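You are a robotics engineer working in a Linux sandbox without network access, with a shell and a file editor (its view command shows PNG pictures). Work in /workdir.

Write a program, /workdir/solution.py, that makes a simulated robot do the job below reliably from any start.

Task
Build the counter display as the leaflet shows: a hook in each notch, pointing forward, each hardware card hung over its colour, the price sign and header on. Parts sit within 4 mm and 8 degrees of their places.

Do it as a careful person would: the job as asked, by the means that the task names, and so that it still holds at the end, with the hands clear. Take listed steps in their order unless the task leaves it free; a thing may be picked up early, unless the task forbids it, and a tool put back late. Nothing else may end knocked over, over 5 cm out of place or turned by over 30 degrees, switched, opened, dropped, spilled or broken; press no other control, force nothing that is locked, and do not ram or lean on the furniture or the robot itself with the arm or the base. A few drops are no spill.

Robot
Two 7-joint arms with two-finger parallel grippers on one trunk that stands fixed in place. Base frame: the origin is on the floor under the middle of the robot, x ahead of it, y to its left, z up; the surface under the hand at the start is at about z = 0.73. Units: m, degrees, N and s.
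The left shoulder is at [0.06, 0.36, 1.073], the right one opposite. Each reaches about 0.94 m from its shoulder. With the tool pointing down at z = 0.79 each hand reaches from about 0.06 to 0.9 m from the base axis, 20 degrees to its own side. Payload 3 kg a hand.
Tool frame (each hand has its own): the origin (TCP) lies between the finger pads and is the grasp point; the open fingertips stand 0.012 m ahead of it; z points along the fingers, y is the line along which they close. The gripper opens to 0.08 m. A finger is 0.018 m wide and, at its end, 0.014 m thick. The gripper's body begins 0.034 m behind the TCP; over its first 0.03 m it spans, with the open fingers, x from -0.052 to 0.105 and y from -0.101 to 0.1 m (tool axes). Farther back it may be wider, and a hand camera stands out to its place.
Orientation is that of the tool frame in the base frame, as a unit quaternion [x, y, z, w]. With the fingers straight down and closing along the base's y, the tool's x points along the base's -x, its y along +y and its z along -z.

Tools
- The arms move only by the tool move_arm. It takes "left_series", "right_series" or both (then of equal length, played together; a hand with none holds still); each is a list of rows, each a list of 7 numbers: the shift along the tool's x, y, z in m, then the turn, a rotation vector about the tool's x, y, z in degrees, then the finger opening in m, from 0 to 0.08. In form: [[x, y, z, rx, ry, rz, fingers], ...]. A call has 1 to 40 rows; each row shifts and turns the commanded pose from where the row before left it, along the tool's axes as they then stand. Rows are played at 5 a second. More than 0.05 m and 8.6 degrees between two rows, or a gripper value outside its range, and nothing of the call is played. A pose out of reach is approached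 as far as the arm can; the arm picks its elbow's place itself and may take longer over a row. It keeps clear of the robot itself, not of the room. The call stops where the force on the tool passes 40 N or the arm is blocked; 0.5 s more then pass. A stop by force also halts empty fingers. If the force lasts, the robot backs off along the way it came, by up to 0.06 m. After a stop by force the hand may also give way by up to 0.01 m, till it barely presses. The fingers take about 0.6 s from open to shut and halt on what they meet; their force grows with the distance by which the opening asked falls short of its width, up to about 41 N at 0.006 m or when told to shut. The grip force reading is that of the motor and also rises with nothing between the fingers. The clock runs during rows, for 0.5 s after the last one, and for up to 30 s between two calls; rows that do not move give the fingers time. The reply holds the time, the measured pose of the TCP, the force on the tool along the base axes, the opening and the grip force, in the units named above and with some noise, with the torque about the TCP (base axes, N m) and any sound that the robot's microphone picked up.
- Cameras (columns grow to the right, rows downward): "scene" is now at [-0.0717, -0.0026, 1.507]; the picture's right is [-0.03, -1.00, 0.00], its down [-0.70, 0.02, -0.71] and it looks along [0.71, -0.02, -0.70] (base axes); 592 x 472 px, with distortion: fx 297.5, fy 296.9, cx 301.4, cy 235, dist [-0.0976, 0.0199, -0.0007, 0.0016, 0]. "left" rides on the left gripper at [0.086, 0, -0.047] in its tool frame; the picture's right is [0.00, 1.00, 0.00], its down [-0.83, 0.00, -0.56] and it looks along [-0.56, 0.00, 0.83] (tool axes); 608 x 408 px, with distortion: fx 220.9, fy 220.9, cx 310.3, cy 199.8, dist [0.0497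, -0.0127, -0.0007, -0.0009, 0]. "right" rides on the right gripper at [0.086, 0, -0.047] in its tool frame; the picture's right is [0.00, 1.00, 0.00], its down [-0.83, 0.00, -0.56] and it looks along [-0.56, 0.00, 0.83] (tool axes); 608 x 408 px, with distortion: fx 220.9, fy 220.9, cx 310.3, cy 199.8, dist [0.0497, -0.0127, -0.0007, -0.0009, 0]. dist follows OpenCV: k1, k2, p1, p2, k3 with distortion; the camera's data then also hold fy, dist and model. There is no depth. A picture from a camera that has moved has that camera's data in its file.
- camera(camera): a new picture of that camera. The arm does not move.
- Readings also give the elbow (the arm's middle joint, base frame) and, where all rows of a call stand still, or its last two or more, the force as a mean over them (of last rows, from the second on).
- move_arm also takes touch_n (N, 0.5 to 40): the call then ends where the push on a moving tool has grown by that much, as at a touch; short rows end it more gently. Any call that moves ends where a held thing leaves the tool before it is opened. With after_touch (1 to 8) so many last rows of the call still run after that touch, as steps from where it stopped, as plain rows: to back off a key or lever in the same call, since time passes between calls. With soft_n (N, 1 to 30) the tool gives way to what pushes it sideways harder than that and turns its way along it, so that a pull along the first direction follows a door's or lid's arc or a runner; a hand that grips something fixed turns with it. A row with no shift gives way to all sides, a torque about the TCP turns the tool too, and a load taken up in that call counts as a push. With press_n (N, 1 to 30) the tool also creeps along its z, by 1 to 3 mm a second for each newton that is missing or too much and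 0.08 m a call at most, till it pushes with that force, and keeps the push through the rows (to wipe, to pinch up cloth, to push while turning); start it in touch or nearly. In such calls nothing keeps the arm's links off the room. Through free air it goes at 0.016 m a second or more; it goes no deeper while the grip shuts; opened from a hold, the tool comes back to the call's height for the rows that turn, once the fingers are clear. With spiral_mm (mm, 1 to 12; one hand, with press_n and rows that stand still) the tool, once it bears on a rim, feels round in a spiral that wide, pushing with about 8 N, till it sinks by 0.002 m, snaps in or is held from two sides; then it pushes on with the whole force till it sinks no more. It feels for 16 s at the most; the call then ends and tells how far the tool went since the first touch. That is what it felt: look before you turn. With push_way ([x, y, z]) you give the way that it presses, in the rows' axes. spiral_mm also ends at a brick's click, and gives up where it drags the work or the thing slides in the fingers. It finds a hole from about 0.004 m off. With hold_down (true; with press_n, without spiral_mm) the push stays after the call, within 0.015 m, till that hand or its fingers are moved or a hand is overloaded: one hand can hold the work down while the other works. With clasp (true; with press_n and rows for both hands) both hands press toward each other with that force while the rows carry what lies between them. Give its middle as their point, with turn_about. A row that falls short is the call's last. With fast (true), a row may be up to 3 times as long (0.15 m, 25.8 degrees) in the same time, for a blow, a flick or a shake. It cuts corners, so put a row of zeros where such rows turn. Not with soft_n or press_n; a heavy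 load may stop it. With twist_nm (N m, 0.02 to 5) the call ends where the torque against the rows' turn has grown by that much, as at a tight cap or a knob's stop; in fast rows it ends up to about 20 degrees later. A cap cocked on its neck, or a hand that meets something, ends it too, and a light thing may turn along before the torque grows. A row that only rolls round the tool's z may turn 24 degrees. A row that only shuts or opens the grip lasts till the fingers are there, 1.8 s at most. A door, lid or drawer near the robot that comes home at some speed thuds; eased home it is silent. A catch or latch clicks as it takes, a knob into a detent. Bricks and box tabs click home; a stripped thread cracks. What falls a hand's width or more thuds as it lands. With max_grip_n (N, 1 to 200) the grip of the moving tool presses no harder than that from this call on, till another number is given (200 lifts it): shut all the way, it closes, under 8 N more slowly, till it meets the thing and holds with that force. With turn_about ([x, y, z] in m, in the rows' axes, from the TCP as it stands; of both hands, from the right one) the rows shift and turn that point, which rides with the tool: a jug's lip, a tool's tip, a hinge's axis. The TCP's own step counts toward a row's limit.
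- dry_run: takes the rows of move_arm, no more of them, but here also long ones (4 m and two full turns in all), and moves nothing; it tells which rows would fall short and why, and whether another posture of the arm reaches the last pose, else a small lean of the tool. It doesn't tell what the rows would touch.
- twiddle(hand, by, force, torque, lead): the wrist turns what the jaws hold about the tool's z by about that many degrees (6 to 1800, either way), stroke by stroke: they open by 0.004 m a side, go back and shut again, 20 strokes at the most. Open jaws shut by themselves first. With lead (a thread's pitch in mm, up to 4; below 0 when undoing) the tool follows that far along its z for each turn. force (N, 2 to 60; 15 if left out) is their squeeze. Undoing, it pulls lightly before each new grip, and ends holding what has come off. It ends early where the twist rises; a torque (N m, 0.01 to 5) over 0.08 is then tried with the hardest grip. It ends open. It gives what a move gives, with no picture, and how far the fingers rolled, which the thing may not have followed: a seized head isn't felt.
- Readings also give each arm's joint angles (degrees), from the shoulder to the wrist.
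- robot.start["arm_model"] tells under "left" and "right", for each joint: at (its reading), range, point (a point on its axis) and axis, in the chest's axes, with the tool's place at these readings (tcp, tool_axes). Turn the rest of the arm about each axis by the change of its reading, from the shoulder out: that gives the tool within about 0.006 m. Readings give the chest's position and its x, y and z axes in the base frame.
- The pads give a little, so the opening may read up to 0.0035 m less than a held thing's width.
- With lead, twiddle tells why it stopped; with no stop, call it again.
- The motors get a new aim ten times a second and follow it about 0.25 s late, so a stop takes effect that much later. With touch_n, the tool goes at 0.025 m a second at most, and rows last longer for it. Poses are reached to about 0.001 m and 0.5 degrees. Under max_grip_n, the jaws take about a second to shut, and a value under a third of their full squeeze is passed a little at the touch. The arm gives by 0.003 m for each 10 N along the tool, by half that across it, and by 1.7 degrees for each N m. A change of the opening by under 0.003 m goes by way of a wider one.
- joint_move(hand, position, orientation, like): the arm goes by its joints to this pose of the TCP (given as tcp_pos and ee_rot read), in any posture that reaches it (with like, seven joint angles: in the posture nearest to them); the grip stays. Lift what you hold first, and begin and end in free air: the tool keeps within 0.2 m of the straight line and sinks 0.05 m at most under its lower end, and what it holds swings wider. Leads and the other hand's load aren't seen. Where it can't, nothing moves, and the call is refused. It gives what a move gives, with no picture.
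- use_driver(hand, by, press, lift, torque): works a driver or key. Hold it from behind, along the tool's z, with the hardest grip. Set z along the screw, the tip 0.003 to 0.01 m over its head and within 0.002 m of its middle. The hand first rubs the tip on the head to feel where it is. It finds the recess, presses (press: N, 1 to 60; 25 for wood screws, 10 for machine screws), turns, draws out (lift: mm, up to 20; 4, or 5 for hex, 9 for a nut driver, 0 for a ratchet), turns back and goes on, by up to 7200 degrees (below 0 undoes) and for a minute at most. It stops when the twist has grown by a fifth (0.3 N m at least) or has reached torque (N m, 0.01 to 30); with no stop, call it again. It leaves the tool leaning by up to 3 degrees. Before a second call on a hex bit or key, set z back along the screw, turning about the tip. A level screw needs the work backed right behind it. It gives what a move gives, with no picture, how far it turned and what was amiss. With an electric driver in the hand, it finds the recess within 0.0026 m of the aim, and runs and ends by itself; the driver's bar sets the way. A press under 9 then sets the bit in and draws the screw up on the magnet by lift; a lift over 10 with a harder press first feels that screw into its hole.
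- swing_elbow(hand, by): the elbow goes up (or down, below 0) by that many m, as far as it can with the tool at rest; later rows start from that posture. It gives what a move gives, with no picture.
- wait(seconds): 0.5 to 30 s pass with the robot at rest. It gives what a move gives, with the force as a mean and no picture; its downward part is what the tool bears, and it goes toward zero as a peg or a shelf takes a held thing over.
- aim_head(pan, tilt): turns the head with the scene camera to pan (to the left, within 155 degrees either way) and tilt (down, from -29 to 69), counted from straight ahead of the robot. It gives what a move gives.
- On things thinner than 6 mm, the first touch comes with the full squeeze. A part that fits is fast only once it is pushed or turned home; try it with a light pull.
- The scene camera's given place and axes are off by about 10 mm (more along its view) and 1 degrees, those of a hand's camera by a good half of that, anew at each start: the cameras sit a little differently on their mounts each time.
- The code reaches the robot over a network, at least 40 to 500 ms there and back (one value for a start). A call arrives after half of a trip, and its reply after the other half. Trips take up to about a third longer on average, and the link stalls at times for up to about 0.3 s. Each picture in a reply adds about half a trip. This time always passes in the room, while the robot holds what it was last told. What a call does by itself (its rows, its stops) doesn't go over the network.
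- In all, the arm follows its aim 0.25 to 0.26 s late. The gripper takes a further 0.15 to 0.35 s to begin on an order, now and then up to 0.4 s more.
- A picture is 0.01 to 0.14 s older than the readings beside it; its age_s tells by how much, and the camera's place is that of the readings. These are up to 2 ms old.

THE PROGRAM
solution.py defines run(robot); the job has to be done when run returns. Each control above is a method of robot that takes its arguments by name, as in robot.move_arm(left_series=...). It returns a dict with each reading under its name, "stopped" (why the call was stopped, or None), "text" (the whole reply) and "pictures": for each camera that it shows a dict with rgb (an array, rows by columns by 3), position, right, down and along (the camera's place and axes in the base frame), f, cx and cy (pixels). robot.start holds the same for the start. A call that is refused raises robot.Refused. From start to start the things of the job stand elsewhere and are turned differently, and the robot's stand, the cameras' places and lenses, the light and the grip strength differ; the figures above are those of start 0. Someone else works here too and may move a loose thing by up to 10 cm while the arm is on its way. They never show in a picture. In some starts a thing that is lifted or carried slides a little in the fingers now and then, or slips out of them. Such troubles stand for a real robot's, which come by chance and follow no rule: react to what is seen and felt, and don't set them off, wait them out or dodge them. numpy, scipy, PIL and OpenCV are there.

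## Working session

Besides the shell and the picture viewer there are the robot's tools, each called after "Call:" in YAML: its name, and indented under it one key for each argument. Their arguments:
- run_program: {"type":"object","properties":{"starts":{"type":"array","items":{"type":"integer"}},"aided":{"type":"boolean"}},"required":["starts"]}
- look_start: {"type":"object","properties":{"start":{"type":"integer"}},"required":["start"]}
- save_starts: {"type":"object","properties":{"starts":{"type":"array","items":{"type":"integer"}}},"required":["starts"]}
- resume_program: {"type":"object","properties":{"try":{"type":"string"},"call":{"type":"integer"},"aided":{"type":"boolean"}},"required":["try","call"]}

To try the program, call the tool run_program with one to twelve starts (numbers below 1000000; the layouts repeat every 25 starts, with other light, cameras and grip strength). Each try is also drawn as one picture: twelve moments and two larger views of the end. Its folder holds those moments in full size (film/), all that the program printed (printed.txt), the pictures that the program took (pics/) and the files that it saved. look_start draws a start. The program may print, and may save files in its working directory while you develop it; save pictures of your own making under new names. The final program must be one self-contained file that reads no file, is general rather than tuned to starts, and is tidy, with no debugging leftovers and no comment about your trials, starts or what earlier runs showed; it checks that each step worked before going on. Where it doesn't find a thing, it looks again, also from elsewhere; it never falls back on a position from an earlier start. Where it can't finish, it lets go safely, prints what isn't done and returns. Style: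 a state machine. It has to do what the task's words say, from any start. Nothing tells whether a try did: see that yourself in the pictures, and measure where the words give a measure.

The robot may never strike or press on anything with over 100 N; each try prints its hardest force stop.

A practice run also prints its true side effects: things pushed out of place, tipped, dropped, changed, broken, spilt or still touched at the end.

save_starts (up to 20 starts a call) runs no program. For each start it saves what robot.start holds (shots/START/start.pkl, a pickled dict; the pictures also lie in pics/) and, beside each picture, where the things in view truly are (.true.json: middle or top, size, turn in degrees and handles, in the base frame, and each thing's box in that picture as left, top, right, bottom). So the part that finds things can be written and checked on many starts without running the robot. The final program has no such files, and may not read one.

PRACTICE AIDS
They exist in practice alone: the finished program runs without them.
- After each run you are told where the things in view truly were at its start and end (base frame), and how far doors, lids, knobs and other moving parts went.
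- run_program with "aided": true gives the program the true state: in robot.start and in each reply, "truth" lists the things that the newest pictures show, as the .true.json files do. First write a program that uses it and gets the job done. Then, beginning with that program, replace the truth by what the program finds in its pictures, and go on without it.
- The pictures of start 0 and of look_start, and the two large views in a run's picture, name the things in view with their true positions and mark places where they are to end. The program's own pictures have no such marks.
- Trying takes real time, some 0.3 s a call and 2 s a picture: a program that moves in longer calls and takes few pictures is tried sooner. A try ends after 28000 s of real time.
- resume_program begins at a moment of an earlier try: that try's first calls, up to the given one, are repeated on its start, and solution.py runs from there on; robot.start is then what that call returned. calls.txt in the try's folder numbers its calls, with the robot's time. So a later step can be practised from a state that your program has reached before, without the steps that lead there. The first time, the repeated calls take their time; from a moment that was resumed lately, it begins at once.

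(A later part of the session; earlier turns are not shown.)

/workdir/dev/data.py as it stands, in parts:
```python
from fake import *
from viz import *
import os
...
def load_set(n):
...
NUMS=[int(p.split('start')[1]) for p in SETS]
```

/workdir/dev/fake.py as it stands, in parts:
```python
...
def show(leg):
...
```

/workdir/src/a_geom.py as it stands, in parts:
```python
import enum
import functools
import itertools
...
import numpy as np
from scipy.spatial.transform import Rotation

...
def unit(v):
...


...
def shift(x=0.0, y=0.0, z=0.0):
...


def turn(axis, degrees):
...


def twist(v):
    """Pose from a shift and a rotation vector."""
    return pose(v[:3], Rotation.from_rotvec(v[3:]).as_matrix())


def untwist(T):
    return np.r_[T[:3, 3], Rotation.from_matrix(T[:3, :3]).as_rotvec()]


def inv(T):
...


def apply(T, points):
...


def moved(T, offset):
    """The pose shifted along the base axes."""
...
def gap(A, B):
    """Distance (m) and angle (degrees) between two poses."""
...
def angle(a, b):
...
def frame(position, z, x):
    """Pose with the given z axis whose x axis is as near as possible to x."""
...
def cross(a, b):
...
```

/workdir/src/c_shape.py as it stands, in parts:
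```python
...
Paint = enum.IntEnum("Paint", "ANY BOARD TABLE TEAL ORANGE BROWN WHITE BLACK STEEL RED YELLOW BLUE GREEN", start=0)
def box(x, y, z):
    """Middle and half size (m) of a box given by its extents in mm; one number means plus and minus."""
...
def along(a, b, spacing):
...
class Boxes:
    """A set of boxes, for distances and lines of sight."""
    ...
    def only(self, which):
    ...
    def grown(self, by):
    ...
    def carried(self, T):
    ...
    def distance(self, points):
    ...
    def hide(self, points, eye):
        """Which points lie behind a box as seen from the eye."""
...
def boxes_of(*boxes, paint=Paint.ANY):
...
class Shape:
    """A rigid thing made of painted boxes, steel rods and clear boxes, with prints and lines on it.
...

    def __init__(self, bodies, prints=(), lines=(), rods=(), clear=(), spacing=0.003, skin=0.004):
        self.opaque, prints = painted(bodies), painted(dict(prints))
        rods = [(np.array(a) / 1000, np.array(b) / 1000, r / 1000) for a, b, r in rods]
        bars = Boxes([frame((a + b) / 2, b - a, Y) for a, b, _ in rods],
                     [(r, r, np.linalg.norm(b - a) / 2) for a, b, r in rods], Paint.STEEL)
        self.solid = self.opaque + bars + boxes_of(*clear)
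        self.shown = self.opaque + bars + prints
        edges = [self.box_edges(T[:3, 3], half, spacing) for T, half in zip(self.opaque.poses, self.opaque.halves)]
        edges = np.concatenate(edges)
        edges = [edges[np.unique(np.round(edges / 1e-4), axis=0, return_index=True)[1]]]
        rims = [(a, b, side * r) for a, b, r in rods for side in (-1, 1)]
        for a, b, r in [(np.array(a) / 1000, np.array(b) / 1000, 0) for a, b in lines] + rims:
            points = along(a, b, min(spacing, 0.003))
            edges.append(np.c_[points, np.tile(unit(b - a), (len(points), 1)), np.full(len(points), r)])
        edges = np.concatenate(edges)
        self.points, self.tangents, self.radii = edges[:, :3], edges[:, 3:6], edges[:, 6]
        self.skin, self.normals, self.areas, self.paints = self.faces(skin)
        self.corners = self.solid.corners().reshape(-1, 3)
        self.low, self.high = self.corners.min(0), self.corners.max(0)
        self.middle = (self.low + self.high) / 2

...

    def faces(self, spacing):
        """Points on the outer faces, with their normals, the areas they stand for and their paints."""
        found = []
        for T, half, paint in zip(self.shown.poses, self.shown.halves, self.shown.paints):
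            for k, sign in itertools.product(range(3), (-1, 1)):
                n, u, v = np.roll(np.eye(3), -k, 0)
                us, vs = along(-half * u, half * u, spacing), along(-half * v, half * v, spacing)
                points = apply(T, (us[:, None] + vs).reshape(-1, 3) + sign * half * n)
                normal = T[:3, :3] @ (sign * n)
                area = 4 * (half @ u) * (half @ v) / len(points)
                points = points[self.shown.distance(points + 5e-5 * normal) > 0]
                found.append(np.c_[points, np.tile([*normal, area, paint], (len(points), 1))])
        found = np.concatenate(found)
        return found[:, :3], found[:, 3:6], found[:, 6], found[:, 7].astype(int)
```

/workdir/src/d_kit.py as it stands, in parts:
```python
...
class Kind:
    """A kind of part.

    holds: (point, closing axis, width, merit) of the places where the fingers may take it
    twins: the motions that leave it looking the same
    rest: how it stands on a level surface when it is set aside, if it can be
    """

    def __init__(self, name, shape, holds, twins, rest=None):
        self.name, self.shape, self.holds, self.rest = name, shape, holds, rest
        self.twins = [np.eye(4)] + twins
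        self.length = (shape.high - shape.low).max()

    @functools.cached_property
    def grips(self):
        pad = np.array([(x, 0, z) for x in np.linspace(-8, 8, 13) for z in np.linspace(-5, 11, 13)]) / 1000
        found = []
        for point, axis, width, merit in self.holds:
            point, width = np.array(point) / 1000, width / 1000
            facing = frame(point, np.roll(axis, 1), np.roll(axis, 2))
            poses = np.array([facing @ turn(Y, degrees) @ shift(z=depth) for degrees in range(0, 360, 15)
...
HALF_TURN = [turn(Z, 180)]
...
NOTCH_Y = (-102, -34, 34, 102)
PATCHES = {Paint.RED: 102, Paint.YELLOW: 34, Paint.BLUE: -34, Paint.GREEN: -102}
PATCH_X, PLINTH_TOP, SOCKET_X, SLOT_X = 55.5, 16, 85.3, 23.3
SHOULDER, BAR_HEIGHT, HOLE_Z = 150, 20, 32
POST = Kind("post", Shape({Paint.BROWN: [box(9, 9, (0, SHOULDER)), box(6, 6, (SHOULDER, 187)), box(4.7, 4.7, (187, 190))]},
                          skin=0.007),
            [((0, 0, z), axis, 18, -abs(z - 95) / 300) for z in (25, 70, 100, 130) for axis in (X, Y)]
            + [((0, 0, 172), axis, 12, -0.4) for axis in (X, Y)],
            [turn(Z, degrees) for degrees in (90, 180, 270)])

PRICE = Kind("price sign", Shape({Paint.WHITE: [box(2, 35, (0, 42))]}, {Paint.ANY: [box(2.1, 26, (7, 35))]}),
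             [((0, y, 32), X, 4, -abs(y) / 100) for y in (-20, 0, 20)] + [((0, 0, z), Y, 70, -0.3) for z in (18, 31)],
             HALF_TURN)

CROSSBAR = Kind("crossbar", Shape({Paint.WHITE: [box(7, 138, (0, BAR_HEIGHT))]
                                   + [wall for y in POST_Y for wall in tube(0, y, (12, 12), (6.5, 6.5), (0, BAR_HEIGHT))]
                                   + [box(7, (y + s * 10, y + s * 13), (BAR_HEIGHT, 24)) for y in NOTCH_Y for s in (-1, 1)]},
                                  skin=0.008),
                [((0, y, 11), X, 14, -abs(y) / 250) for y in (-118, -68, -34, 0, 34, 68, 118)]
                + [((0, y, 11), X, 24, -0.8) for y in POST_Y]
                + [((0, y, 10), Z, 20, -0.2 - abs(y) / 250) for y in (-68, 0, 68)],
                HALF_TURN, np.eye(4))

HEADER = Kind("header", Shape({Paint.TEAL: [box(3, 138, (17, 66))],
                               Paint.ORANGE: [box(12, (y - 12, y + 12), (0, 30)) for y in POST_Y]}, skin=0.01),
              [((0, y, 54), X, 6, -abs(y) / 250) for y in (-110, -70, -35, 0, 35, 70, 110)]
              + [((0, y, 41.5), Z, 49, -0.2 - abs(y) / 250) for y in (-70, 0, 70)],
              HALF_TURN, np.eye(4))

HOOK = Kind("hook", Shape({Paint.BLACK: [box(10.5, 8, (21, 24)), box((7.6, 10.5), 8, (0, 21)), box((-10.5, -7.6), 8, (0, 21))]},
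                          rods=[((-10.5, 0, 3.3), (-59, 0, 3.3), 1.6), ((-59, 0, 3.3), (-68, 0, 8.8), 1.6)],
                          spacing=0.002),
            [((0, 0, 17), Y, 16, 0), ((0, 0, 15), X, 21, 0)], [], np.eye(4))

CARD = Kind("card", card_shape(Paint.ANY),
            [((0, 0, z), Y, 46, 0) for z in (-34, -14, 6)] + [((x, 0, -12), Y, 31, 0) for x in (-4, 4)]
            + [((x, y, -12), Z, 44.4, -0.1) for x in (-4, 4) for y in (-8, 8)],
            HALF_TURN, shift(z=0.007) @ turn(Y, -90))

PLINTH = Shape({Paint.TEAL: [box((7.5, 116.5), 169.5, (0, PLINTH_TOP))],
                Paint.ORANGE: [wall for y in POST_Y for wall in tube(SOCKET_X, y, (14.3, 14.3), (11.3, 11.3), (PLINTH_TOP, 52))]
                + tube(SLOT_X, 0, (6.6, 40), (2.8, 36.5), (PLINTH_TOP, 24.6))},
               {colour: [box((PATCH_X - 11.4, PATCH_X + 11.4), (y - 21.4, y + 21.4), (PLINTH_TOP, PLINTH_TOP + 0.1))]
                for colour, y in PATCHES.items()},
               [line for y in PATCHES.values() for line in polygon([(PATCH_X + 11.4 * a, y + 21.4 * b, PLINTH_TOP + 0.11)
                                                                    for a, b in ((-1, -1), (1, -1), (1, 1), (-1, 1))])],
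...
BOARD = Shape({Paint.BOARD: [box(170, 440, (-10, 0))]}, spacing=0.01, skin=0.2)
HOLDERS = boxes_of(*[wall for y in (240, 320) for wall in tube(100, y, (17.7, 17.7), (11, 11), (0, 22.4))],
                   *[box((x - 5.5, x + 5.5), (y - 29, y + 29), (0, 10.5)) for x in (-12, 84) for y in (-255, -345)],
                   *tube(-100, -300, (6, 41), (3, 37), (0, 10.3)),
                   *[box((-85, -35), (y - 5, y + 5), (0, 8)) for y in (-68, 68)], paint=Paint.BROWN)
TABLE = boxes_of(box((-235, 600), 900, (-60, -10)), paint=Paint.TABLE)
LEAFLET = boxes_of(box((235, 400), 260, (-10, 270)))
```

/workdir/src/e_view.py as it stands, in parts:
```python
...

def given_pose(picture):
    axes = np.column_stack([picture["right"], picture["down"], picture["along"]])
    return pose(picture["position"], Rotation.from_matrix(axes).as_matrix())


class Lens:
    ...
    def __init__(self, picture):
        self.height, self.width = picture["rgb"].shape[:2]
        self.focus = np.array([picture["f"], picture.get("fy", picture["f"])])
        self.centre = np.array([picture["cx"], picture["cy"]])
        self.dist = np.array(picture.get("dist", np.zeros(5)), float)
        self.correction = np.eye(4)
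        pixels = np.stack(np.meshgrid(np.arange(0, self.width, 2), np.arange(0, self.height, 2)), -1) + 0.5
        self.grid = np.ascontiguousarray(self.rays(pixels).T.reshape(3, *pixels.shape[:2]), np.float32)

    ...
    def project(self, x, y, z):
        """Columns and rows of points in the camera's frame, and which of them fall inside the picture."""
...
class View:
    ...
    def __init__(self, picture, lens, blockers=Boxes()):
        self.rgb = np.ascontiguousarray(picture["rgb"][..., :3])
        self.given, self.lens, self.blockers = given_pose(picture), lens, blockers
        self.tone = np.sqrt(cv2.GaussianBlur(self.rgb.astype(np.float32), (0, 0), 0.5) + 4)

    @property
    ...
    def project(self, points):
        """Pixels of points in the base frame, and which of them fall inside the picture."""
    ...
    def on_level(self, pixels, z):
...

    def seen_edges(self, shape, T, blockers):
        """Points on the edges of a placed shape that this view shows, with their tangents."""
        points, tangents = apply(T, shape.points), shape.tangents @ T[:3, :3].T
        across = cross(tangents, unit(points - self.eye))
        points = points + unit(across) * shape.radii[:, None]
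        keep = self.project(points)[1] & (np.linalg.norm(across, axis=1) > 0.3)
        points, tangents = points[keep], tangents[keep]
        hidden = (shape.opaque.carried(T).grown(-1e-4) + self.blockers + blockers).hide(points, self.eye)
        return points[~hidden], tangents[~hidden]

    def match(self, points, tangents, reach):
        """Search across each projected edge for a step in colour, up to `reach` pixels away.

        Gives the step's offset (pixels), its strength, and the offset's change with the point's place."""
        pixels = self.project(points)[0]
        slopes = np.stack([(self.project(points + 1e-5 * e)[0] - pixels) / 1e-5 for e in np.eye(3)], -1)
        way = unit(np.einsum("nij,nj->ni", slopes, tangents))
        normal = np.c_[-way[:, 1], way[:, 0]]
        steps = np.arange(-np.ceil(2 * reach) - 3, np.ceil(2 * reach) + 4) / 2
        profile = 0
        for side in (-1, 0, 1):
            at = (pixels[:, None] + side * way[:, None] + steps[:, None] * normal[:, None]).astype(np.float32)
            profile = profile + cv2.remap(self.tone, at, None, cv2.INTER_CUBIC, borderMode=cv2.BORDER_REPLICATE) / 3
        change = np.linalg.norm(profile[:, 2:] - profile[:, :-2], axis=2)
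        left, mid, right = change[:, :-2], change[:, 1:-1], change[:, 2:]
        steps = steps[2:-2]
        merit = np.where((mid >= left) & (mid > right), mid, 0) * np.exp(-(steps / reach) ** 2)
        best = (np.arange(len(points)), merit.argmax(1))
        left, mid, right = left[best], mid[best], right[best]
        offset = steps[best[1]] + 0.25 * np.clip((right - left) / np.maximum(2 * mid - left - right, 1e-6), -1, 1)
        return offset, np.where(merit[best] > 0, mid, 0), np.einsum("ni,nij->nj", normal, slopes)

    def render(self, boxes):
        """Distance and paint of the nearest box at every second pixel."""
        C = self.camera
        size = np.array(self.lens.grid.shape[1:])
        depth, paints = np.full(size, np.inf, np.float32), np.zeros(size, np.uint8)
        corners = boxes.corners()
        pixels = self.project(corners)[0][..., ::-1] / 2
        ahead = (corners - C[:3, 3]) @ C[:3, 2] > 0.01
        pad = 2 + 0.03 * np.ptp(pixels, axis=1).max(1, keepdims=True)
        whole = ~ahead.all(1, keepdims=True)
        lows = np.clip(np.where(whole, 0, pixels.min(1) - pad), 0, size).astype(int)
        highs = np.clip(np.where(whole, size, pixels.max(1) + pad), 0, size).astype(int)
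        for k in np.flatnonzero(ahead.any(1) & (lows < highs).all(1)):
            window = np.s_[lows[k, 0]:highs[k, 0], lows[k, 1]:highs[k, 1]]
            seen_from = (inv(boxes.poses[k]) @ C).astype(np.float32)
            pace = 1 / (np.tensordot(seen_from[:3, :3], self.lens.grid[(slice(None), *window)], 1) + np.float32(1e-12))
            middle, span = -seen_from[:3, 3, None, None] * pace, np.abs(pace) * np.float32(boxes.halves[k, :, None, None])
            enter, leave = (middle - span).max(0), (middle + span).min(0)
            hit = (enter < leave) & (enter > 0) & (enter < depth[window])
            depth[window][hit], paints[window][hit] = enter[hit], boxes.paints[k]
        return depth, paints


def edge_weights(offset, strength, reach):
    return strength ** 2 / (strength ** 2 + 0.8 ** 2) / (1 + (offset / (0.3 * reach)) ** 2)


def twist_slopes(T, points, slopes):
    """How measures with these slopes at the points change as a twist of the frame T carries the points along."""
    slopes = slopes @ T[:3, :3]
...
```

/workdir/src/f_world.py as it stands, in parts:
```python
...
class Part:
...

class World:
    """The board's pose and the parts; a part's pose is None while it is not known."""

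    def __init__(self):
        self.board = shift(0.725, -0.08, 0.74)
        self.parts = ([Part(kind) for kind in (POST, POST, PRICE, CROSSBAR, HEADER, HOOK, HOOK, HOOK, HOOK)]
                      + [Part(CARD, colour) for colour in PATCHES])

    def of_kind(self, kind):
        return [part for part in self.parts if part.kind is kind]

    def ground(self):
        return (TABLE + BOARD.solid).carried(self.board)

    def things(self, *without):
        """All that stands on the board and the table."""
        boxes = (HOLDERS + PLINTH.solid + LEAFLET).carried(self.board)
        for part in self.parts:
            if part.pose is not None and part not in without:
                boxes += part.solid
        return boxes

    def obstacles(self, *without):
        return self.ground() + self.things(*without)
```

```bash
cd /workdir && python - <<'E'
s=open('src/a_geom.py').read()
s=s.replace("import enum\n","import copy\nimport enum\n")
s=s.replace('''    """Pose from a shift and a rotation vector."""
    return pose(v[:3], Rotation.from_rotvec(v[3:]).as_matrix())
''','''    """Pose from a shift and a rotation vector, or a stack of them."""
    T = np.tile(np.eye(4), v.shape[:-1] + (1, 1))
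    T[..., :3, :3], T[..., :3, 3] = Rotation.from_rotvec(v[..., 3:]).as_matrix(), v[..., :3]
    return T
''')
s=s.replace('''def untwist(T):''','''def spread_of(shifts, turns):
    """Sizes of a twist, from mm and degrees."""
    return np.r_[np.ones(3) * shifts / 1000, np.radians(np.ones(3) * turns)]


def untwist(T):''')
open('src/a_geom.py','w').write(s)

s=open('src/c_shape.py').read()
s=s.replace("clear=(), spacing=0.003, skin=0.004):","clear=(), spacing=0.003):")
s=s.replace("points = along(a, b, min(spacing, 0.003))","points = along(a, b, spacing)")
s=s.replace('''        self.skin, self.normals, self.areas, self.paints = self.faces(skin)
''','''        self.spacing = spacing
        self.skin, self.normals, self.paints, self.area = self.scatter(3000)
''')
a=s.index("    def faces(self")
s=s[:a]+'''    def scatter(self, count):
        """Points strewn over the outer faces, with their normals and paints, and the area that each stands for."""
        random = np.random.default_rng(0)
        halves = self.shown.halves
        areas = 8 * halves.prod(1, keepdims=True) / halves
        which, axis = np.divmod(random.choice(areas.size, count, p=areas.ravel() / areas.sum()), 3)
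        normals = np.eye(3)[axis] * random.choice((-1, 1), (count, 1))
        points = np.where(normals == 0, random.uniform(-1, 1, (count, 3)), normals) * halves[which]
        R, middles = self.shown.poses[which, :3, :3], self.shown.poses[which, :3, 3]
        points, normals = np.einsum("nij,nj->ni", R, points) + middles, np.einsum("nij,nj->ni", R, normals)
        outer = self.shown.distance(points + 5e-5 * normals) > 0
        return points[outer], normals[outer], self.shown.paints[which][outer], areas.sum() / count
'''
open('src/c_shape.py','w').write(s)

s=open('src/d_kit.py').read()
import re
s=re.sub(r",\s*skin=0\.\d+","",s)
s=s.replace('''    rest: how it stands on a level surface when it is set aside, if it can be
    """

    def __init__(self, name, shape, holds, twins, rest=None):
        self.name, self.shape, self.holds, self.rest = name, shape, holds, rest
        self.twins = [np.eye(4)] + twins
        self.length = (shape.high - shape.low).max()
''','''    stable, shaky: those of its axes that may point up; it is set aside only with a stable one up
    """

    def __init__(self, name, shape, holds, twins, stable, shaky):
        self.name, self.shape, self.holds = name, shape, holds
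        self.twins = [np.eye(4)] + twins
        self.rests = [self.resting(up) for up in (*stable, *shaky)]
        self.stable = self.rests[:len(stable)]

    def resting(self, up):
        """Its pose on a level surface, with its middle over the origin."""
        T = inv(frame(self.shape.middle, up, np.roll(up, 1)))
        return moved(T, -Z * apply(T, self.shape.corners)[:, 2].min())
''')
s=s.replace("(90, 180, 270)])","(90, 180, 270)], [X], [Z])")
s=s.replace("for z in (18, 31)],\n             HALF_TURN)","for z in (18, 31)],\n             HALF_TURN, [], [Z, X, Y])")
s=s.replace("(-68, 0, 68)],\n                HALF_TURN, np.eye(4))","(-68, 0, 68)],\n                HALF_TURN, [Z, X], [-Z])")
s=s.replace("(-70, 0, 70)],\n              HALF_TURN, np.eye(4))","(-70, 0, 70)],\n              HALF_TURN, [Z], [X])")
s=s.replace("X, 21, 0)], [], np.eye(4))","X, 21, 0)], [], [Z, Y, -Y], [-Z])")
s=s.replace("HALF_TURN, shift(z=0.007) @ turn(Y, -90))","HALF_TURN, [X], [Z, -Z, Y])")
s=s.replace("PATCH_X, PLINTH_TOP, SOCKET_X, SLOT_X = 55.5, 16, 85.3, 23.3","PATCH_X, PLINTH_TOP, SOCKET_X, SLOT_X = 55, 16, 85, 23")
s=s.replace("PATCH_X - 11.4, PATCH_X + 11.4), (y - 21.4, y + 21.4), (PLINTH_TOP, PLINTH_TOP + 0.1)","PATCH_X - 11, PATCH_X + 11), (y - 21, y + 21), (PLINTH_TOP, PLINTH_TOP + 1)")
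s=s.replace("PATCH_X + 11.4 * a, y + 21.4 * b, PLINTH_TOP + 0.11","PATCH_X + 11 * a, y + 21 * b, PLINTH_TOP + 1.01")
s=s.replace("box((-235, 600), 900, (-60, -10))","box((-210, 550), 600, (-60, -10))")
s=s.replace("LEAFLET = boxes_of(box((235, 400), 260, (-10, 270)))","LEAFLET = Shape({Paint.WHITE: [box((0, 4), 210, (0, 297))]}, spacing=0.01)")
open('src/d_kit.py','w').write(s)

s=open('src/e_view.py').read()
s=s.replace('''def given_pose(''','''# Each paint as it looks in shade and in full light, with the light made neutral.
PALETTE = {Paint.BOARD: ((121, 99, 65), (148, 125, 88)), Paint.TABLE: ((70, 81, 70), (82, 102, 94)),
           Paint.TEAL: ((29, 38, 34), (44, 61, 63)), Paint.ORANGE: ((45, 12, 3), (120, 50, 20)),
           Paint.BROWN: ((54, 34, 17), (84, 59, 36)), Paint.WHITE: ((137, 127, 105), (189, 187, 171)),
           Paint.BLACK: ((20, 17, 14), (34, 33, 32)), Paint.STEEL: ((96, 81, 63), (136, 123, 107)),
           Paint.RED: ((154, 24, 20), (142, 52, 50)), Paint.YELLOW: ((201, 169, 26), (190, 167, 60)),
           Paint.BLUE: ((33, 70, 150), (56, 86, 148)), Paint.GREEN: ((38, 102, 48), (60, 110, 70))}


def colour_features(rgb):
    """Brightness, red against green and yellow against blue, all as logarithms."""
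    return np.log(np.float32(rgb) + 6) @ np.float32([[1 / 3, 1, 0.5], [1 / 3, -1, 0.5], [1 / 3, 0, -1]])


def colour_model(paint):
    """Middle of a paint's colours and the matrix that scales their scatter to one."""
    if paint is Paint.ANY:
        return np.float32([4.3, 0, 0.2]), np.diag(np.float32([1.2, 3, 2.5]))
    dull, bright = colour_features(PALETTE[paint])
    middle, span = (dull + bright) / 2, (bright - dull) / 2
    vivid = 1 + np.linalg.norm(middle[1:])
    scatter = np.diag([0.25, 0.04 * vivid, 0.06 * vivid]) ** 2 + np.outer(span, span)
    return middle, np.linalg.cholesky(np.linalg.inv(scatter)).astype(np.float32)


MIDDLES, SCALES = map(np.array, zip(*map(colour_model, Paint)))


def given_pose(''')
s=s.replace("        self.correction = np.eye(4)\n","        self.correction, self.balance = np.eye(4), np.zeros(3, np.float32)\n")
s=s.replace("        self.tone = np.sqrt(cv2.GaussianBlur(self.rgb.astype(np.float32), (0, 0), 0.5) + 4)\n","        self.tone = cv2.GaussianBlur((np.float32(self.rgb) / 255) ** 1.6, (0, 0), 0.5)\n        self.costs = None\n")
a=s.index("    def seen_edges");b=s.index("    def render")
s=s[:a]+'''    def weigh_colours(self, known):
        """Find how badly each paint explains each pixel; what is known to be in view sets the white balance."""
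        features = colour_features(self.rgb)
        paints = self.render(known + self.blockers)[1]
        plain = np.isin(paints, (Paint.BOARD, Paint.TABLE, Paint.TEAL))
        if plain.sum() > 1500:
            self.lens.balance = np.median(features[::2, ::2][plain] - MIDDLES[paints[plain]], axis=0)
        features = np.ascontiguousarray((features.reshape(-1, 3) - self.lens.balance).T)
        density = np.array([scale.diagonal().prod() * (1 + ((scale.T @ (features - middle[:, None])) ** 2).sum(0) / 5) ** -4
                            for middle, scale in zip(MIDDLES, SCALES)])
        self.costs = np.int8(-16 * np.log(0.05 + density / density.mean(0)))
        self.costs[Paint.ANY] = 0

    def seen_edges(self, shape, T, others):
        """Which points on the edges of a placed shape this view shows."""
        points, tangents = self.edges(shape, T)
        shown = np.flatnonzero(self.project(points)[1] & (np.abs((tangents * unit(points - self.eye)).sum(1)) < 0.95))
        if len(shown):
            reach = np.linalg.norm(others.halves, axis=1) + np.linalg.norm(shape.high - shape.low) / 2
            sight = along(self.eye, apply(T, shape.middle), 0.03)
            others = others.only(np.linalg.norm(others.poses[:, None, :3, 3] - sight, axis=2).min(1) < reach + 0.015)
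            shown = shown[~(shape.opaque.carried(T).grown(-1e-4) + others).hide(points[shown], self.eye)]
        return shown

    def edges(self, shape, T, which=slice(None)):
        """Points on the edges of a placed shape, those of rods on their rims as seen from here, and their tangents."""
        points, tangents = apply(T, shape.points[which]), shape.tangents[which] @ T[:3, :3].T
        return points + unit(cross(tangents, points - self.eye)) * shape.radii[which, None], tangents

    def match(self, points, tangents, reach):
        """Search across each projected edge for a step in colour, up to `reach` pixels away.

        Gives the step's offset (pixels), its clarity (0 to 1), the offset's slopes with the point's place,
        and the edge's scale (pixels to the metre)."""
        pixels = self.project(points[:, None] + 1e-5 * np.eye(4, 3, -1))[0]
        pixels, slopes = pixels[:, 0], (pixels[:, 1:] - pixels[:, :1]) / 1e-5
        way = np.einsum("nji,nj->ni", slopes, tangents)
        scale, way = np.linalg.norm(way, axis=1), unit(way)
        normal = np.c_[-way[:, 1], way[:, 0]]
        steps = np.arange(-np.ceil(2 * reach) - 3, np.ceil(2 * reach) + 4) / 2
        profile = 0
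        for side in (-1, 0, 1):
            at = (pixels[:, None] + side * way[:, None] + steps[:, None] * normal[:, None]).astype(np.float32)
            profile = profile + cv2.remap(self.tone, at, None, cv2.INTER_CUBIC, borderMode=cv2.BORDER_REPLICATE) / 3
        change = profile[:, 2:] - profile[:, :-2]
        contrast = np.linalg.norm(change / (np.abs(profile[:, 1:-1]) + 0.015) ** 0.7, axis=2)[:, 1:-1]
        change = np.linalg.norm(change, axis=2)
        left, mid, right = change[:, :-2], change[:, 1:-1], change[:, 2:]
        steps = steps[2:-2]
        contrast *= (mid >= left) & (mid > right)
        best = (np.arange(len(points)), (contrast * np.exp(-(steps / reach) ** 2)).argmax(1))
        left, mid, right, contrast = left[best], mid[best], right[best], contrast[best]
        offset = steps[best[1]] + 0.25 * np.clip((right - left) / np.maximum(2 * mid - left - right, 1e-9), -1, 1)
        return offset, contrast ** 2 / (contrast ** 2 + 0.13 ** 2), np.einsum("ni,nji->nj", normal, slopes), scale

'''+s[b:]
a=s.index("def edge_weights");b=s.index("def twist_slopes")
s=s[:a]+s[b:]
s+='''

class Guess:
    """A shape's pose that may be off by a twist of the frame `anchor` of about the size `spread`."""

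    def __init__(self, shape, T, spread, anchor=None):
        self.shape, self.first, self.spread = shape, T, spread
        self.anchor = pose(apply(T, shape.middle)) if anchor is None else anchor
        self.change, self.covariance = np.zeros(6), np.diag(spread ** 2)
        self.edge_length = self.edge_support = 0.0

    def changed(self, change):
        return self.anchor @ twist(change) @ inv(self.anchor) @ self.first

    @property
    def pose(self):
        return self.changed(self.change)

    def doubt(self, points):
        """The greatest uncertainty (m) in the place of any of these points of the shape."""
        slopes = twist_slopes(self.anchor, np.repeat(apply(self.pose, points), 3, 0), np.tile(np.eye(3), (len(points), 1)))
        return float(np.sqrt(((slopes @ self.covariance) * slopes).sum(1).reshape(-1, 3).sum(1).max()))


def adjust(guesses, views, others, reaches=(3, 2, 2, 1.5, 1.2), lenses=(), steady=()):
    """Fit the guesses, and how the named lenses sit, to the edges in the views.

    Each view may be slightly off as well, except the steady ones, which set the frame."""
    spreads = np.array([guess.spread for guess in guesses] + [spread_of(20, 2)] * len(lenses)
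                       + [spread_of(0.4, 0.05) * (0.1 if view in steady else 1) for view in views])
    state = np.zeros_like(spreads)
    state[:len(guesses)] = [guess.change for guess in guesses]
    drifting = [copy.copy(view) for view in views]
    corrections = [lens.correction for lens in lenses]
    shown = {}
    for stage, reach in enumerate(reaches):
        H = np.diag(spreads.ravel() ** -2)
        pull = -H @ state.ravel()
        for k, guess in enumerate(guesses):
            T = guess.pose
            guess.edge_length = guess.edge_support = 0.0
            around = sum((other.shape.shown.carried(other.pose) for other in guesses if other is not guess), others)
            for n, view in enumerate(drifting):
                if stage in (0, len(reaches) // 2):
                    shown[k, n] = view.seen_edges(guess.shape, T, around.grown(-4e-4) + view.blockers)
                if not len(shown[k, n]):
                    continue
                points, tangents = view.edges(guess.shape, T, shown[k, n])
                offset, clarity, slopes, scale = view.match(points, tangents, reach)
                length = scale * guess.shape.spacing
                guess.edge_length += length.sum()
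                guess.edge_support += length @ (clarity * np.exp(-(offset / 0.9) ** 2))
                weights = 2 * np.minimum(length, 4) * clarity / (1 + (offset / (0.3 * reach)) ** 2) / (1 + (scale / 1500) ** 2)
                A = np.zeros((len(points), *state.shape))
                A[:, k] = twist_slopes(guess.anchor @ twist(guess.change), points, slopes)
                A[:, n - len(views)] = -twist_slopes(view.camera, points, slopes)
                if view.lens in lenses:
                    A[:, len(guesses) + lenses.index(view.lens)] = A[:, n - len(views)]
                A = A.reshape(len(points), -1)
                H += A.T @ (A * weights[:, None])
                pull += A.T @ (weights * offset)
        covariance = np.linalg.inv(H)
        state += (covariance @ pull).reshape(-1, 6)
        for k, guess in enumerate(guesses):
            guess.change, guess.covariance = state[k].copy(), covariance[6 * k:6 * k + 6, 6 * k:6 * k + 6]
        for lens, correction, change in zip(lenses, corrections, state[len(guesses):]):
            lens.correction = correction @ twist(change)
        for view, original, change in zip(drifting, views, state[-len(views):]):
            view.given = original.given @ twist(change)
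'''
open('src/e_view.py','w').write(s)

s=open('src/f_world.py').read()
a=s.index("class World:")
s=s[:a]+'''class World:
    """The board's pose, the leaflet and the parts; a pose is None while it is not known."""

    def __init__(self):
        self.board = None
        self.leaflet = Part(Kind("leaflet", LEAFLET, [], [], [], []))
        self.parts = ([Part(kind) for kind in (CROSSBAR, HEADER, POST, POST, PRICE)]
                      + [Part(CARD, colour) for colour in PATCHES] + [Part(HOOK) for _ in NOTCH_Y])

    def of_kind(self, kind):
        return [part for part in self.parts if part.kind is kind]

    def known(self, *without):
        return [part for part in (self.leaflet, *self.parts) if part.pose is not None and part not in without]

    def ground(self):
        return (TABLE + BOARD.solid).carried(self.board)

    def things(self, *without):
        """All that stands on the board and the table."""
        return sum((part.solid for part in self.known(*without)), (HOLDERS + PLINTH.solid).carried(self.board))

    def obstacles(self, *without):
        return self.ground() + self.things(*without)

    def drawn(self, *without):
        """All that is known, as a camera sees it."""
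        return sum((part.shape.shown.carried(part.pose) for part in self.known(*without)),
                   self.ground() + (HOLDERS + PLINTH.shown).carried(self.board))
'''
open('src/f_world.py','w').write(s)
E
cat > src/f2_find.py <<'E'


# ---------------------------------------------------------------- finding the plinth and the parts

def find_patches(view, level):
    """The board's pose and the pixels of the plinth's colour patches, if three or more of them are in view."""
    costs = view.costs.reshape(len(Paint), *view.rgb.shape[:2])
    blobs = []
    for colour, y in PATCHES.items():
        mask = (costs[colour] == costs.min(0)) & (costs[colour] < -16)
        _, _, stats, centres = cv2.connectedComponentsWithStats(np.uint8(mask))
        for area, centre in zip(stats[1:, 4], centres[1:]):
            if area >= 6:
                spot, right, down = view.on_level(centre + np.eye(3, 2, -1), level)
                if 3e-4 < area * np.linalg.norm(np.cross(right - spot, down - spot)) < 1.8e-3:
                    blobs.append((colour, np.array([PATCH_X, y, PLINTH_TOP + 1]) / 1000, spot, centre))
    best = None
    for (first, home, spot, _), (second, other_home, other_spot, _) in itertools.combinations(blobs, 2):
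        if first is second:
            continue
        row = (other_spot - spot) / (other_home - home)[1]
        if abs(np.linalg.norm(row) - 1) > 0.2 or angle(row, Y) > 45:
            continue
        found = {}
        for colour, own_home, own_spot, centre in blobs:
            miss = np.linalg.norm(spot + row * (own_home - home)[1] - own_spot)
            if miss < found.get(colour, (0.008,))[0]:
                found[colour] = (miss, own_home, centre)
        merit = len(found) - 30 * sum(miss for miss, _, _ in found.values())
        if len(found) >= 3 and (best is None or merit > best[0]):
            board = frame((spot + other_spot) / 2, Z, np.cross(row, Z)) @ pose(-(home + other_home) / 2)
            best = (merit, board, [(own_home, centre) for _, own_home, centre in found.values()])
    return best and best[1:]


def align_patches(board, sightings):
    """Fit the board's pose and the lenses to the middles of the patches; sightings: (view, point, pixel)."""
    lenses = list(dict.fromkeys(view.lens for view, _, _ in sightings))
    corrections = [lens.correction for lens in lenses]
    spreads = np.concatenate([spread_of(50, (0.001, 0.001, 5))] + [spread_of(12, 1)] * len(lenses))

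    def misses(state):
        changes = twist((state * spreads).reshape(-1, 6))
        for lens, correction, change in zip(lenses, corrections, changes[1:]):
            lens.correction = correction @ change
        return np.concatenate([view.project(apply(board @ changes[0], point))[0] - pixel
                               for view, point, pixel in sightings] + [0.3 * state])

    state = least_squares(misses, np.zeros(len(spreads)), loss="soft_l1", f_scale=0.5).x
    misses(state)
    return board @ twist((state * spreads)[:6])


class Sight:
    """What a view shows where a part is not: the cost of each pixel's colour, and the distance behind it."""

    def __init__(self, view, others):
        self.view = view
        depth, paints = view.render(others + view.blockers)
        height, width = view.rgb.shape[:2]
        kernel, pixels = np.ones((3, 3)), np.arange(height * width)
        self.depth, *paints = [a.repeat(2, 0).repeat(2, 1)[:height, :width].ravel()
                               for a in (depth + 0.006, paints, cv2.erode(paints, kernel), cv2.dilate(paints, kernel))]
        self.costs = np.min([view.costs[paint, pixels] for paint in paints], axis=0).astype(np.int16)

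    def gains(self, local, paints):
        """How much better these paints explain the pixels at points in the camera's frame, and which are in sight."""
        u, v, inside = self.view.lens.project(*local)
        pixels = np.where(inside, np.int32(v + 0.5) * self.view.lens.width + np.int32(u + 0.5), 0)
        return (self.costs[pixels] - self.view.costs[paints, pixels]) / np.float32(16), \
            inside & ((local ** 2).sum(0) < self.depth[pixels] ** 2)

    def exposed(self, shape, T):
        """Indices of the skin points that the shape turns to the camera and does not hide itself."""
        eye = apply(inv(T), self.view.eye)
        facing = np.flatnonzero(((eye - shape.skin) * shape.normals).sum(1) > 0)
        facing = facing[self.view.project(apply(T, shape.skin[facing]))[1]]
        return facing[~shape.opaque.grown(-1e-4).hide(shape.skin[facing], eye)] if len(shape.opaque) > 1 else facing

    def score(self, shape, poses, exposed, most):
        """For each pose, the gain summed over the pixels that the shape covers, and their number."""
        which = exposed[:most]
        points, normals = np.float32(shape.skin[which]), np.float32(shape.normals[which])
        relative = np.float32(inv(self.view.camera) @ poses)
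        local = (relative[:, :3, :3] @ points.T + relative[:, :3, 3:]).transpose(1, 0, 2)
        gains, seen = self.gains(local, shape.paints[which])
        facing = np.maximum(inv(relative)[:, :3, 3] @ normals.T - (normals * points).sum(1), 0)
        areas = seen * facing / np.maximum(local[2], 0.04) ** 3
        size = shape.area * self.view.lens.focus.prod() * len(exposed) / max(len(which), 1)
        return (areas * gains).sum(1) * size, areas.sum(1) * size


class Finder:
    """Searches some views for one part: by its colours first, then by its edges."""

    def __init__(self, world, part, views):
        self.world, self.part, self.shape = world, part, part.shape
        self.others = world.drawn(part)
        self.sights = [Sight(view, self.others) for view in views]
        self.random = np.random.default_rng(len(views))
        self.paint = np.bincount(self.shape.paints)[1:].argmax() + 1
        self.core = self.shape.skin[self.shape.paints == self.paint]

    def best_sights(self, T, count=5):
        """The sights that show most of the part at this pose, each with the skin points that it may show."""
        sights = [(sight, sight.exposed(self.shape, T)) for sight in self.sights]
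        areas = np.array([sight.score(self.shape, T[None], exposed, 100)[1][0] for sight, exposed in sights])
        return [sights[k] for k in np.argsort(-areas)[:count] if areas[k] > 0]

    def climb(self, guess, sights, rounds):
        """Raise the gain by sampling round the guess, ever more closely."""
        middle, scatter = np.zeros(6), np.eye(6)
        for stage in range(rounds):
            trials = middle + self.random.standard_normal((120, 6)) @ np.linalg.cholesky(scatter).T
            trials[0] = middle
            poses = guess.changed(trials * guess.spread)
            gain = sum(sight.score(self.shape, poses, exposed, 60 + 30 * stage)[0] for sight, exposed in sights)
            best = trials[np.argsort(-gain)[:14]]
            steps, middle = best - middle, best.mean(0)
            scatter = 0.15 * scatter + 0.5 * np.cov(best.T) + 0.2 * steps.T @ steps / len(best) + 1e-4 * np.eye(6)
        return guess.changed(middle * guess.spread)

    def gain(self, T, sights):
        return np.sum([sight.score(self.shape, T[None], sight.exposed(self.shape, T), 2000) for sight, _ in sights],
                      axis=0)[:, 0]

    def seeds(self, count):
        """Rough poses from all over the table, the likeliest first."""
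        step = 0.005
        low, high = np.array([-0.23, -0.62, -0.008]), np.array([0.27, 0.62, 0.24])
        size = np.int32((high - low) / step)
        cells = apply(self.world.board, low + step * np.indices(size).reshape(3, -1).T).astype(np.float32)
        total, weight = np.zeros(len(cells), np.float32), np.full(len(cells), 8, np.float32)
        for sight in self.sights:
            local = np.ascontiguousarray(apply(np.float32(inv(sight.view.camera)), cells).T)
            gains, seen = sight.gains(local, self.paint)
            nearness = seen / np.maximum(local[2], 0.2) ** 2
            total += gains * nearness
            weight += nearness
        field = total / weight
        hot = np.flatnonzero(field > max(1, 0.4 * field.max()))
        if not len(hot):
            return []
        trials, rests = 40000, np.array(self.part.kind.rests)
        leans = self.random.standard_normal((trials, 3)) * (1, 1, 0) * self.random.choice((0, 0, 0.15, 0.6), (trials, 1))
        R = Rotation.from_rotvec(leans) * Rotation.from_rotvec(self.random.uniform(0, 2 * np.pi, (trials, 1)) * Z)
        poses = np.tile(np.eye(4), (trials, 1, 1))
        poses[:, :3, :3] = R.as_matrix() @ rests[self.random.integers(len(rests), size=trials), :3, :3]
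        poses[:, :3, 3] = (cells[self.random.choice(hot, trials)]
                           - np.einsum("nij,nj->ni", poses[:, :3, :3], self.random.choice(self.core, trials)))
        on_board = np.float32(inv(self.world.board) @ poses)
        points = on_board[:, :3, :3] @ np.float32(self.core[:40].T) + on_board[:, :3, 3:]
        index = np.int32((points - np.float32(low[:, None])) / step + 0.5).transpose(1, 0, 2)
        inside = ((index >= 0) & (index < size[:, None, None])).all(0)
        merit = np.where(inside, field[np.ravel_multi_index(index, size, mode="clip")], -2).mean(1)
        merit -= 0.5 * np.linalg.norm(leans, axis=1)
        middles = poses[:, :3, :3] @ self.core.mean(0) + poses[:, :3, 3]
        seeds = []
        while len(seeds) < count and merit.max() > 0:
            best = merit.argmax()
            seeds.append(poses[best])
            merit[np.linalg.norm(middles - middles[best], axis=1) < 0.025] = -np.inf
        return seeds

    def variants(self, T):
        """The pose, and others in which the part might look much the same."""
        centre = self.core.mean(0) if self.part.kind is HOOK else self.shape.middle
        turns = Rotation.create_group("O").as_matrix()
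        half = (self.core.max(0) - self.core.min(0))
        found = [T]
        for R in turns:
            other = T @ pose(centre, R) @ pose(-centre)
            if (np.abs(np.abs(R) @ half - half).max() < 0.01
                    and all(gap(other @ twin, known)[1] > 1 for known in found for twin in self.part.kind.twins)):
                found.append(other)
        return found

    def polish(self, T, sights):
        guess = Guess(self.shape, T, spread_of(4, 6))
        adjust([guess], [sight.view for sight, _ in sights], self.others)
        guess.gain, guess.area = self.gain(guess.pose, sights)
        guess.merit = guess.gain + 6 * (guess.edge_support - 0.3 * guess.edge_length)
        return guess

    def settle_on(self, seeds, spread):
        """The best fit that can be reached from any of the seeds, with the part turned in any way."""
        rough = []
        for T in seeds:
            sights = self.best_sights(T)
            if sights:
                T = self.climb(Guess(self.shape, T, spread), sights, 6)
                rough.append((self.gain(T, sights)[0], T, sights))
        if not rough:
            return None
        _, T, sights = max(rough, key=lambda found: found[0])
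        fits = []
        for T in self.variants(T):
            own = [(sight, sight.exposed(self.shape, T)) for sight, _ in sights]
            T = self.climb(Guess(self.shape, T, spread_of(2, 10)), own, 5)
            fits.append((self.gain(T, sights)[0], T))
        fits.sort(key=lambda fit: -fit[0])
        return max((self.polish(T, sights) for _, T in fits[:6]), key=lambda guess: guess.merit)
E
sed -i 's/^from scipy.spatial/from scipy.optimize import least_squares\nfrom scipy.spatial/' src/a_geom.py; mv src/f2_find.py src/f_z_find.py
cat > dev/f1.py <<'E'
from data import *
U=np.array([1000]*3+[57.3]*3)
def calibrate(n):
    tw,V,lenses=load_set(n); w=World(); B=tw.board; sc=V[0]; V=V[1:]
    sc.weigh_colours(Boxes()); f=find_patches(sc,0.757)
    s='scene %s'%(None if not f else (len(f[1]),(untwist(inv(B)@f[0])*U)[[0,1,5]].round()),)
    w.board=f[0] if f else B; obs=[]; cnt=''
    for v in V:
        v.weigh_colours(w.drawn()); f=find_patches(v,0.757); cnt+=str(len(f[1]) if f else 0)
        if f: obs+=[(v,p,c) for p,c in f[1]]
    w.board=align_patches(w.board,obs); s+=' %s BA %s'%(cnt,(untwist(inv(B)@w.board)*U)[[0,1,2,5]].round(1))
    g=Guess(PLINTH,w.board,spread_of(5,(0.01,0.01,1))); adjust([g],V,Boxes(),lenses=[lenses['left'],lenses['right']]); w.board=g.pose
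    s+=' edges %s sup %.2f'%((untwist(inv(B)@w.board)*U)[[0,1,2,5]].round(1),g.edge_support/g.edge_length)
    for v in V: v.weigh_colours(w.drawn())
    return tw,w,V,lenses,s
if __name__=='__main__':
    out={}
    for n in NUMS:
        t=time.time(); tw,w,V,lenses,s=calibrate(n); print(n,s,'%.1fs'%(time.time()-t),flush=True); out[n]=(w.board,{h:l.correction for h,l in lenses.items()})
    pickle.dump(out,open('/workdir/dev/cal.pkl','wb'))
E
cd dev; ls ../src; OMP_NUM_THREADS=1 python f1.py
```

```text
a_geom.py
b_kin.py
c_shape.py
d_kit.py
e_view.py
f_world.py
f_z_find.py
g_arm.py
h_plan.py
25 scene (4, array([ 1.,  0., -2.])) 44344434434440444444 BA [ 0.9 -0.7 -2.8 -0.1] edges [ 0.5 -1.   0.4 -0. ] sup 0.61 2.0s
26 scene (4, array([-6., 15.,  0.])) 44344404434440444444 BA [ 0.4 -0.8 -3.1 -0.1] edges [ 0.  -0.9  0.2 -0.1] sup 0.64 2.1s
27 scene (4, array([-36.,  -6.,   0.])) 34344304434440443444 BA [ 0.9 -0.5 -2.6 -0. ] edges [ 0.4 -0.6  0.1 -0. ] sup 0.56 1.9s
28 scene (4, array([18., -9.,  2.])) 44344404434440444444 BA [ 0.8 -0.6 -2.8 -0. ] edges [ 0.6 -0.9  0.  -0.1] sup 0.63 1.8s
29 scene (4, array([ -4., -14.,   0.])) 44344434434440444444 BA [-0.   0.7 -2.1 -0.1] edges [-0.   0.4  0.2 -0.1] sup 0.63 1.7s
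30 scene (3, array([-5., -3., -0.])) 34344404434440444444 BA [ 0.2 -0.2 -2.1 -0.1] edges [-0.1 -0.4  0.5 -0.1] sup 0.58 1.6s
31 scene (4, array([30.,  3.,  0.])) 44344404434443444444 BA [-0.2 -0.3 -2.  -0.2] edges [-0.3 -0.6  0.4 -0.2] sup 0.53 1.7s
33 scene (4, array([-8., -4.,  1.])) 44344404434440444444 BA [ 0.8  0.4 -3.1 -0. ] edges [ 0.4  0.2  0.3 -0. ] sup 0.61 1.8s
35 scene (4, array([ 1.,  5., -0.])) 44344404434440444444 BA [-0.2 -0.3 -1.8 -0.2] edges [-0.5 -0.3  1.3 -0.2] sup 0.64 1.7s
36 scene (4, array([10., -1.,  1.])) 44344404444440444444 BA [-0.2  0.4 -2.3 -0.2] edges [-0.7 -0.1  1.2 -0.2] sup 0.59 1.7s
38 scene (4, array([18., 16.,  1.])) 44344404434440444444 BA [ 0.4  0.8 -2.3  0. ] edges [ 0.3  0.2  0.9 -0. ] sup 0.61 1.8s
41 scene (4, array([ 12., -15.,  -0.])) 44344404434440444444 BA [ 1.  -1.1 -2.7 -0.1] edges [ 0.6 -1.2  0.  -0.1] sup 0.59 1.7s
44 scene (4, array([-30.,   9.,  -1.])) 44344434434440444444 BA [ 0.4  0.8 -1.9 -0.2] edges [ 0.2  0.3  0.9 -0.1] sup 0.60 1.7s
46 scene (4, array([20., 12., -2.])) 44344404434440444444 BA [ 1.6 -0.2 -3.   0.1] edges [ 1.4 -0.5  0.   0. ] sup 0.61 1.9s
48 scene (4, array([-4.,  1., -0.])) 44344404434440444444 BA [ 0.4 -0.1 -2.6  0. ] edges [ 0.2 -0.4 -0.1 -0. ] sup 0.59 1.7s
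```

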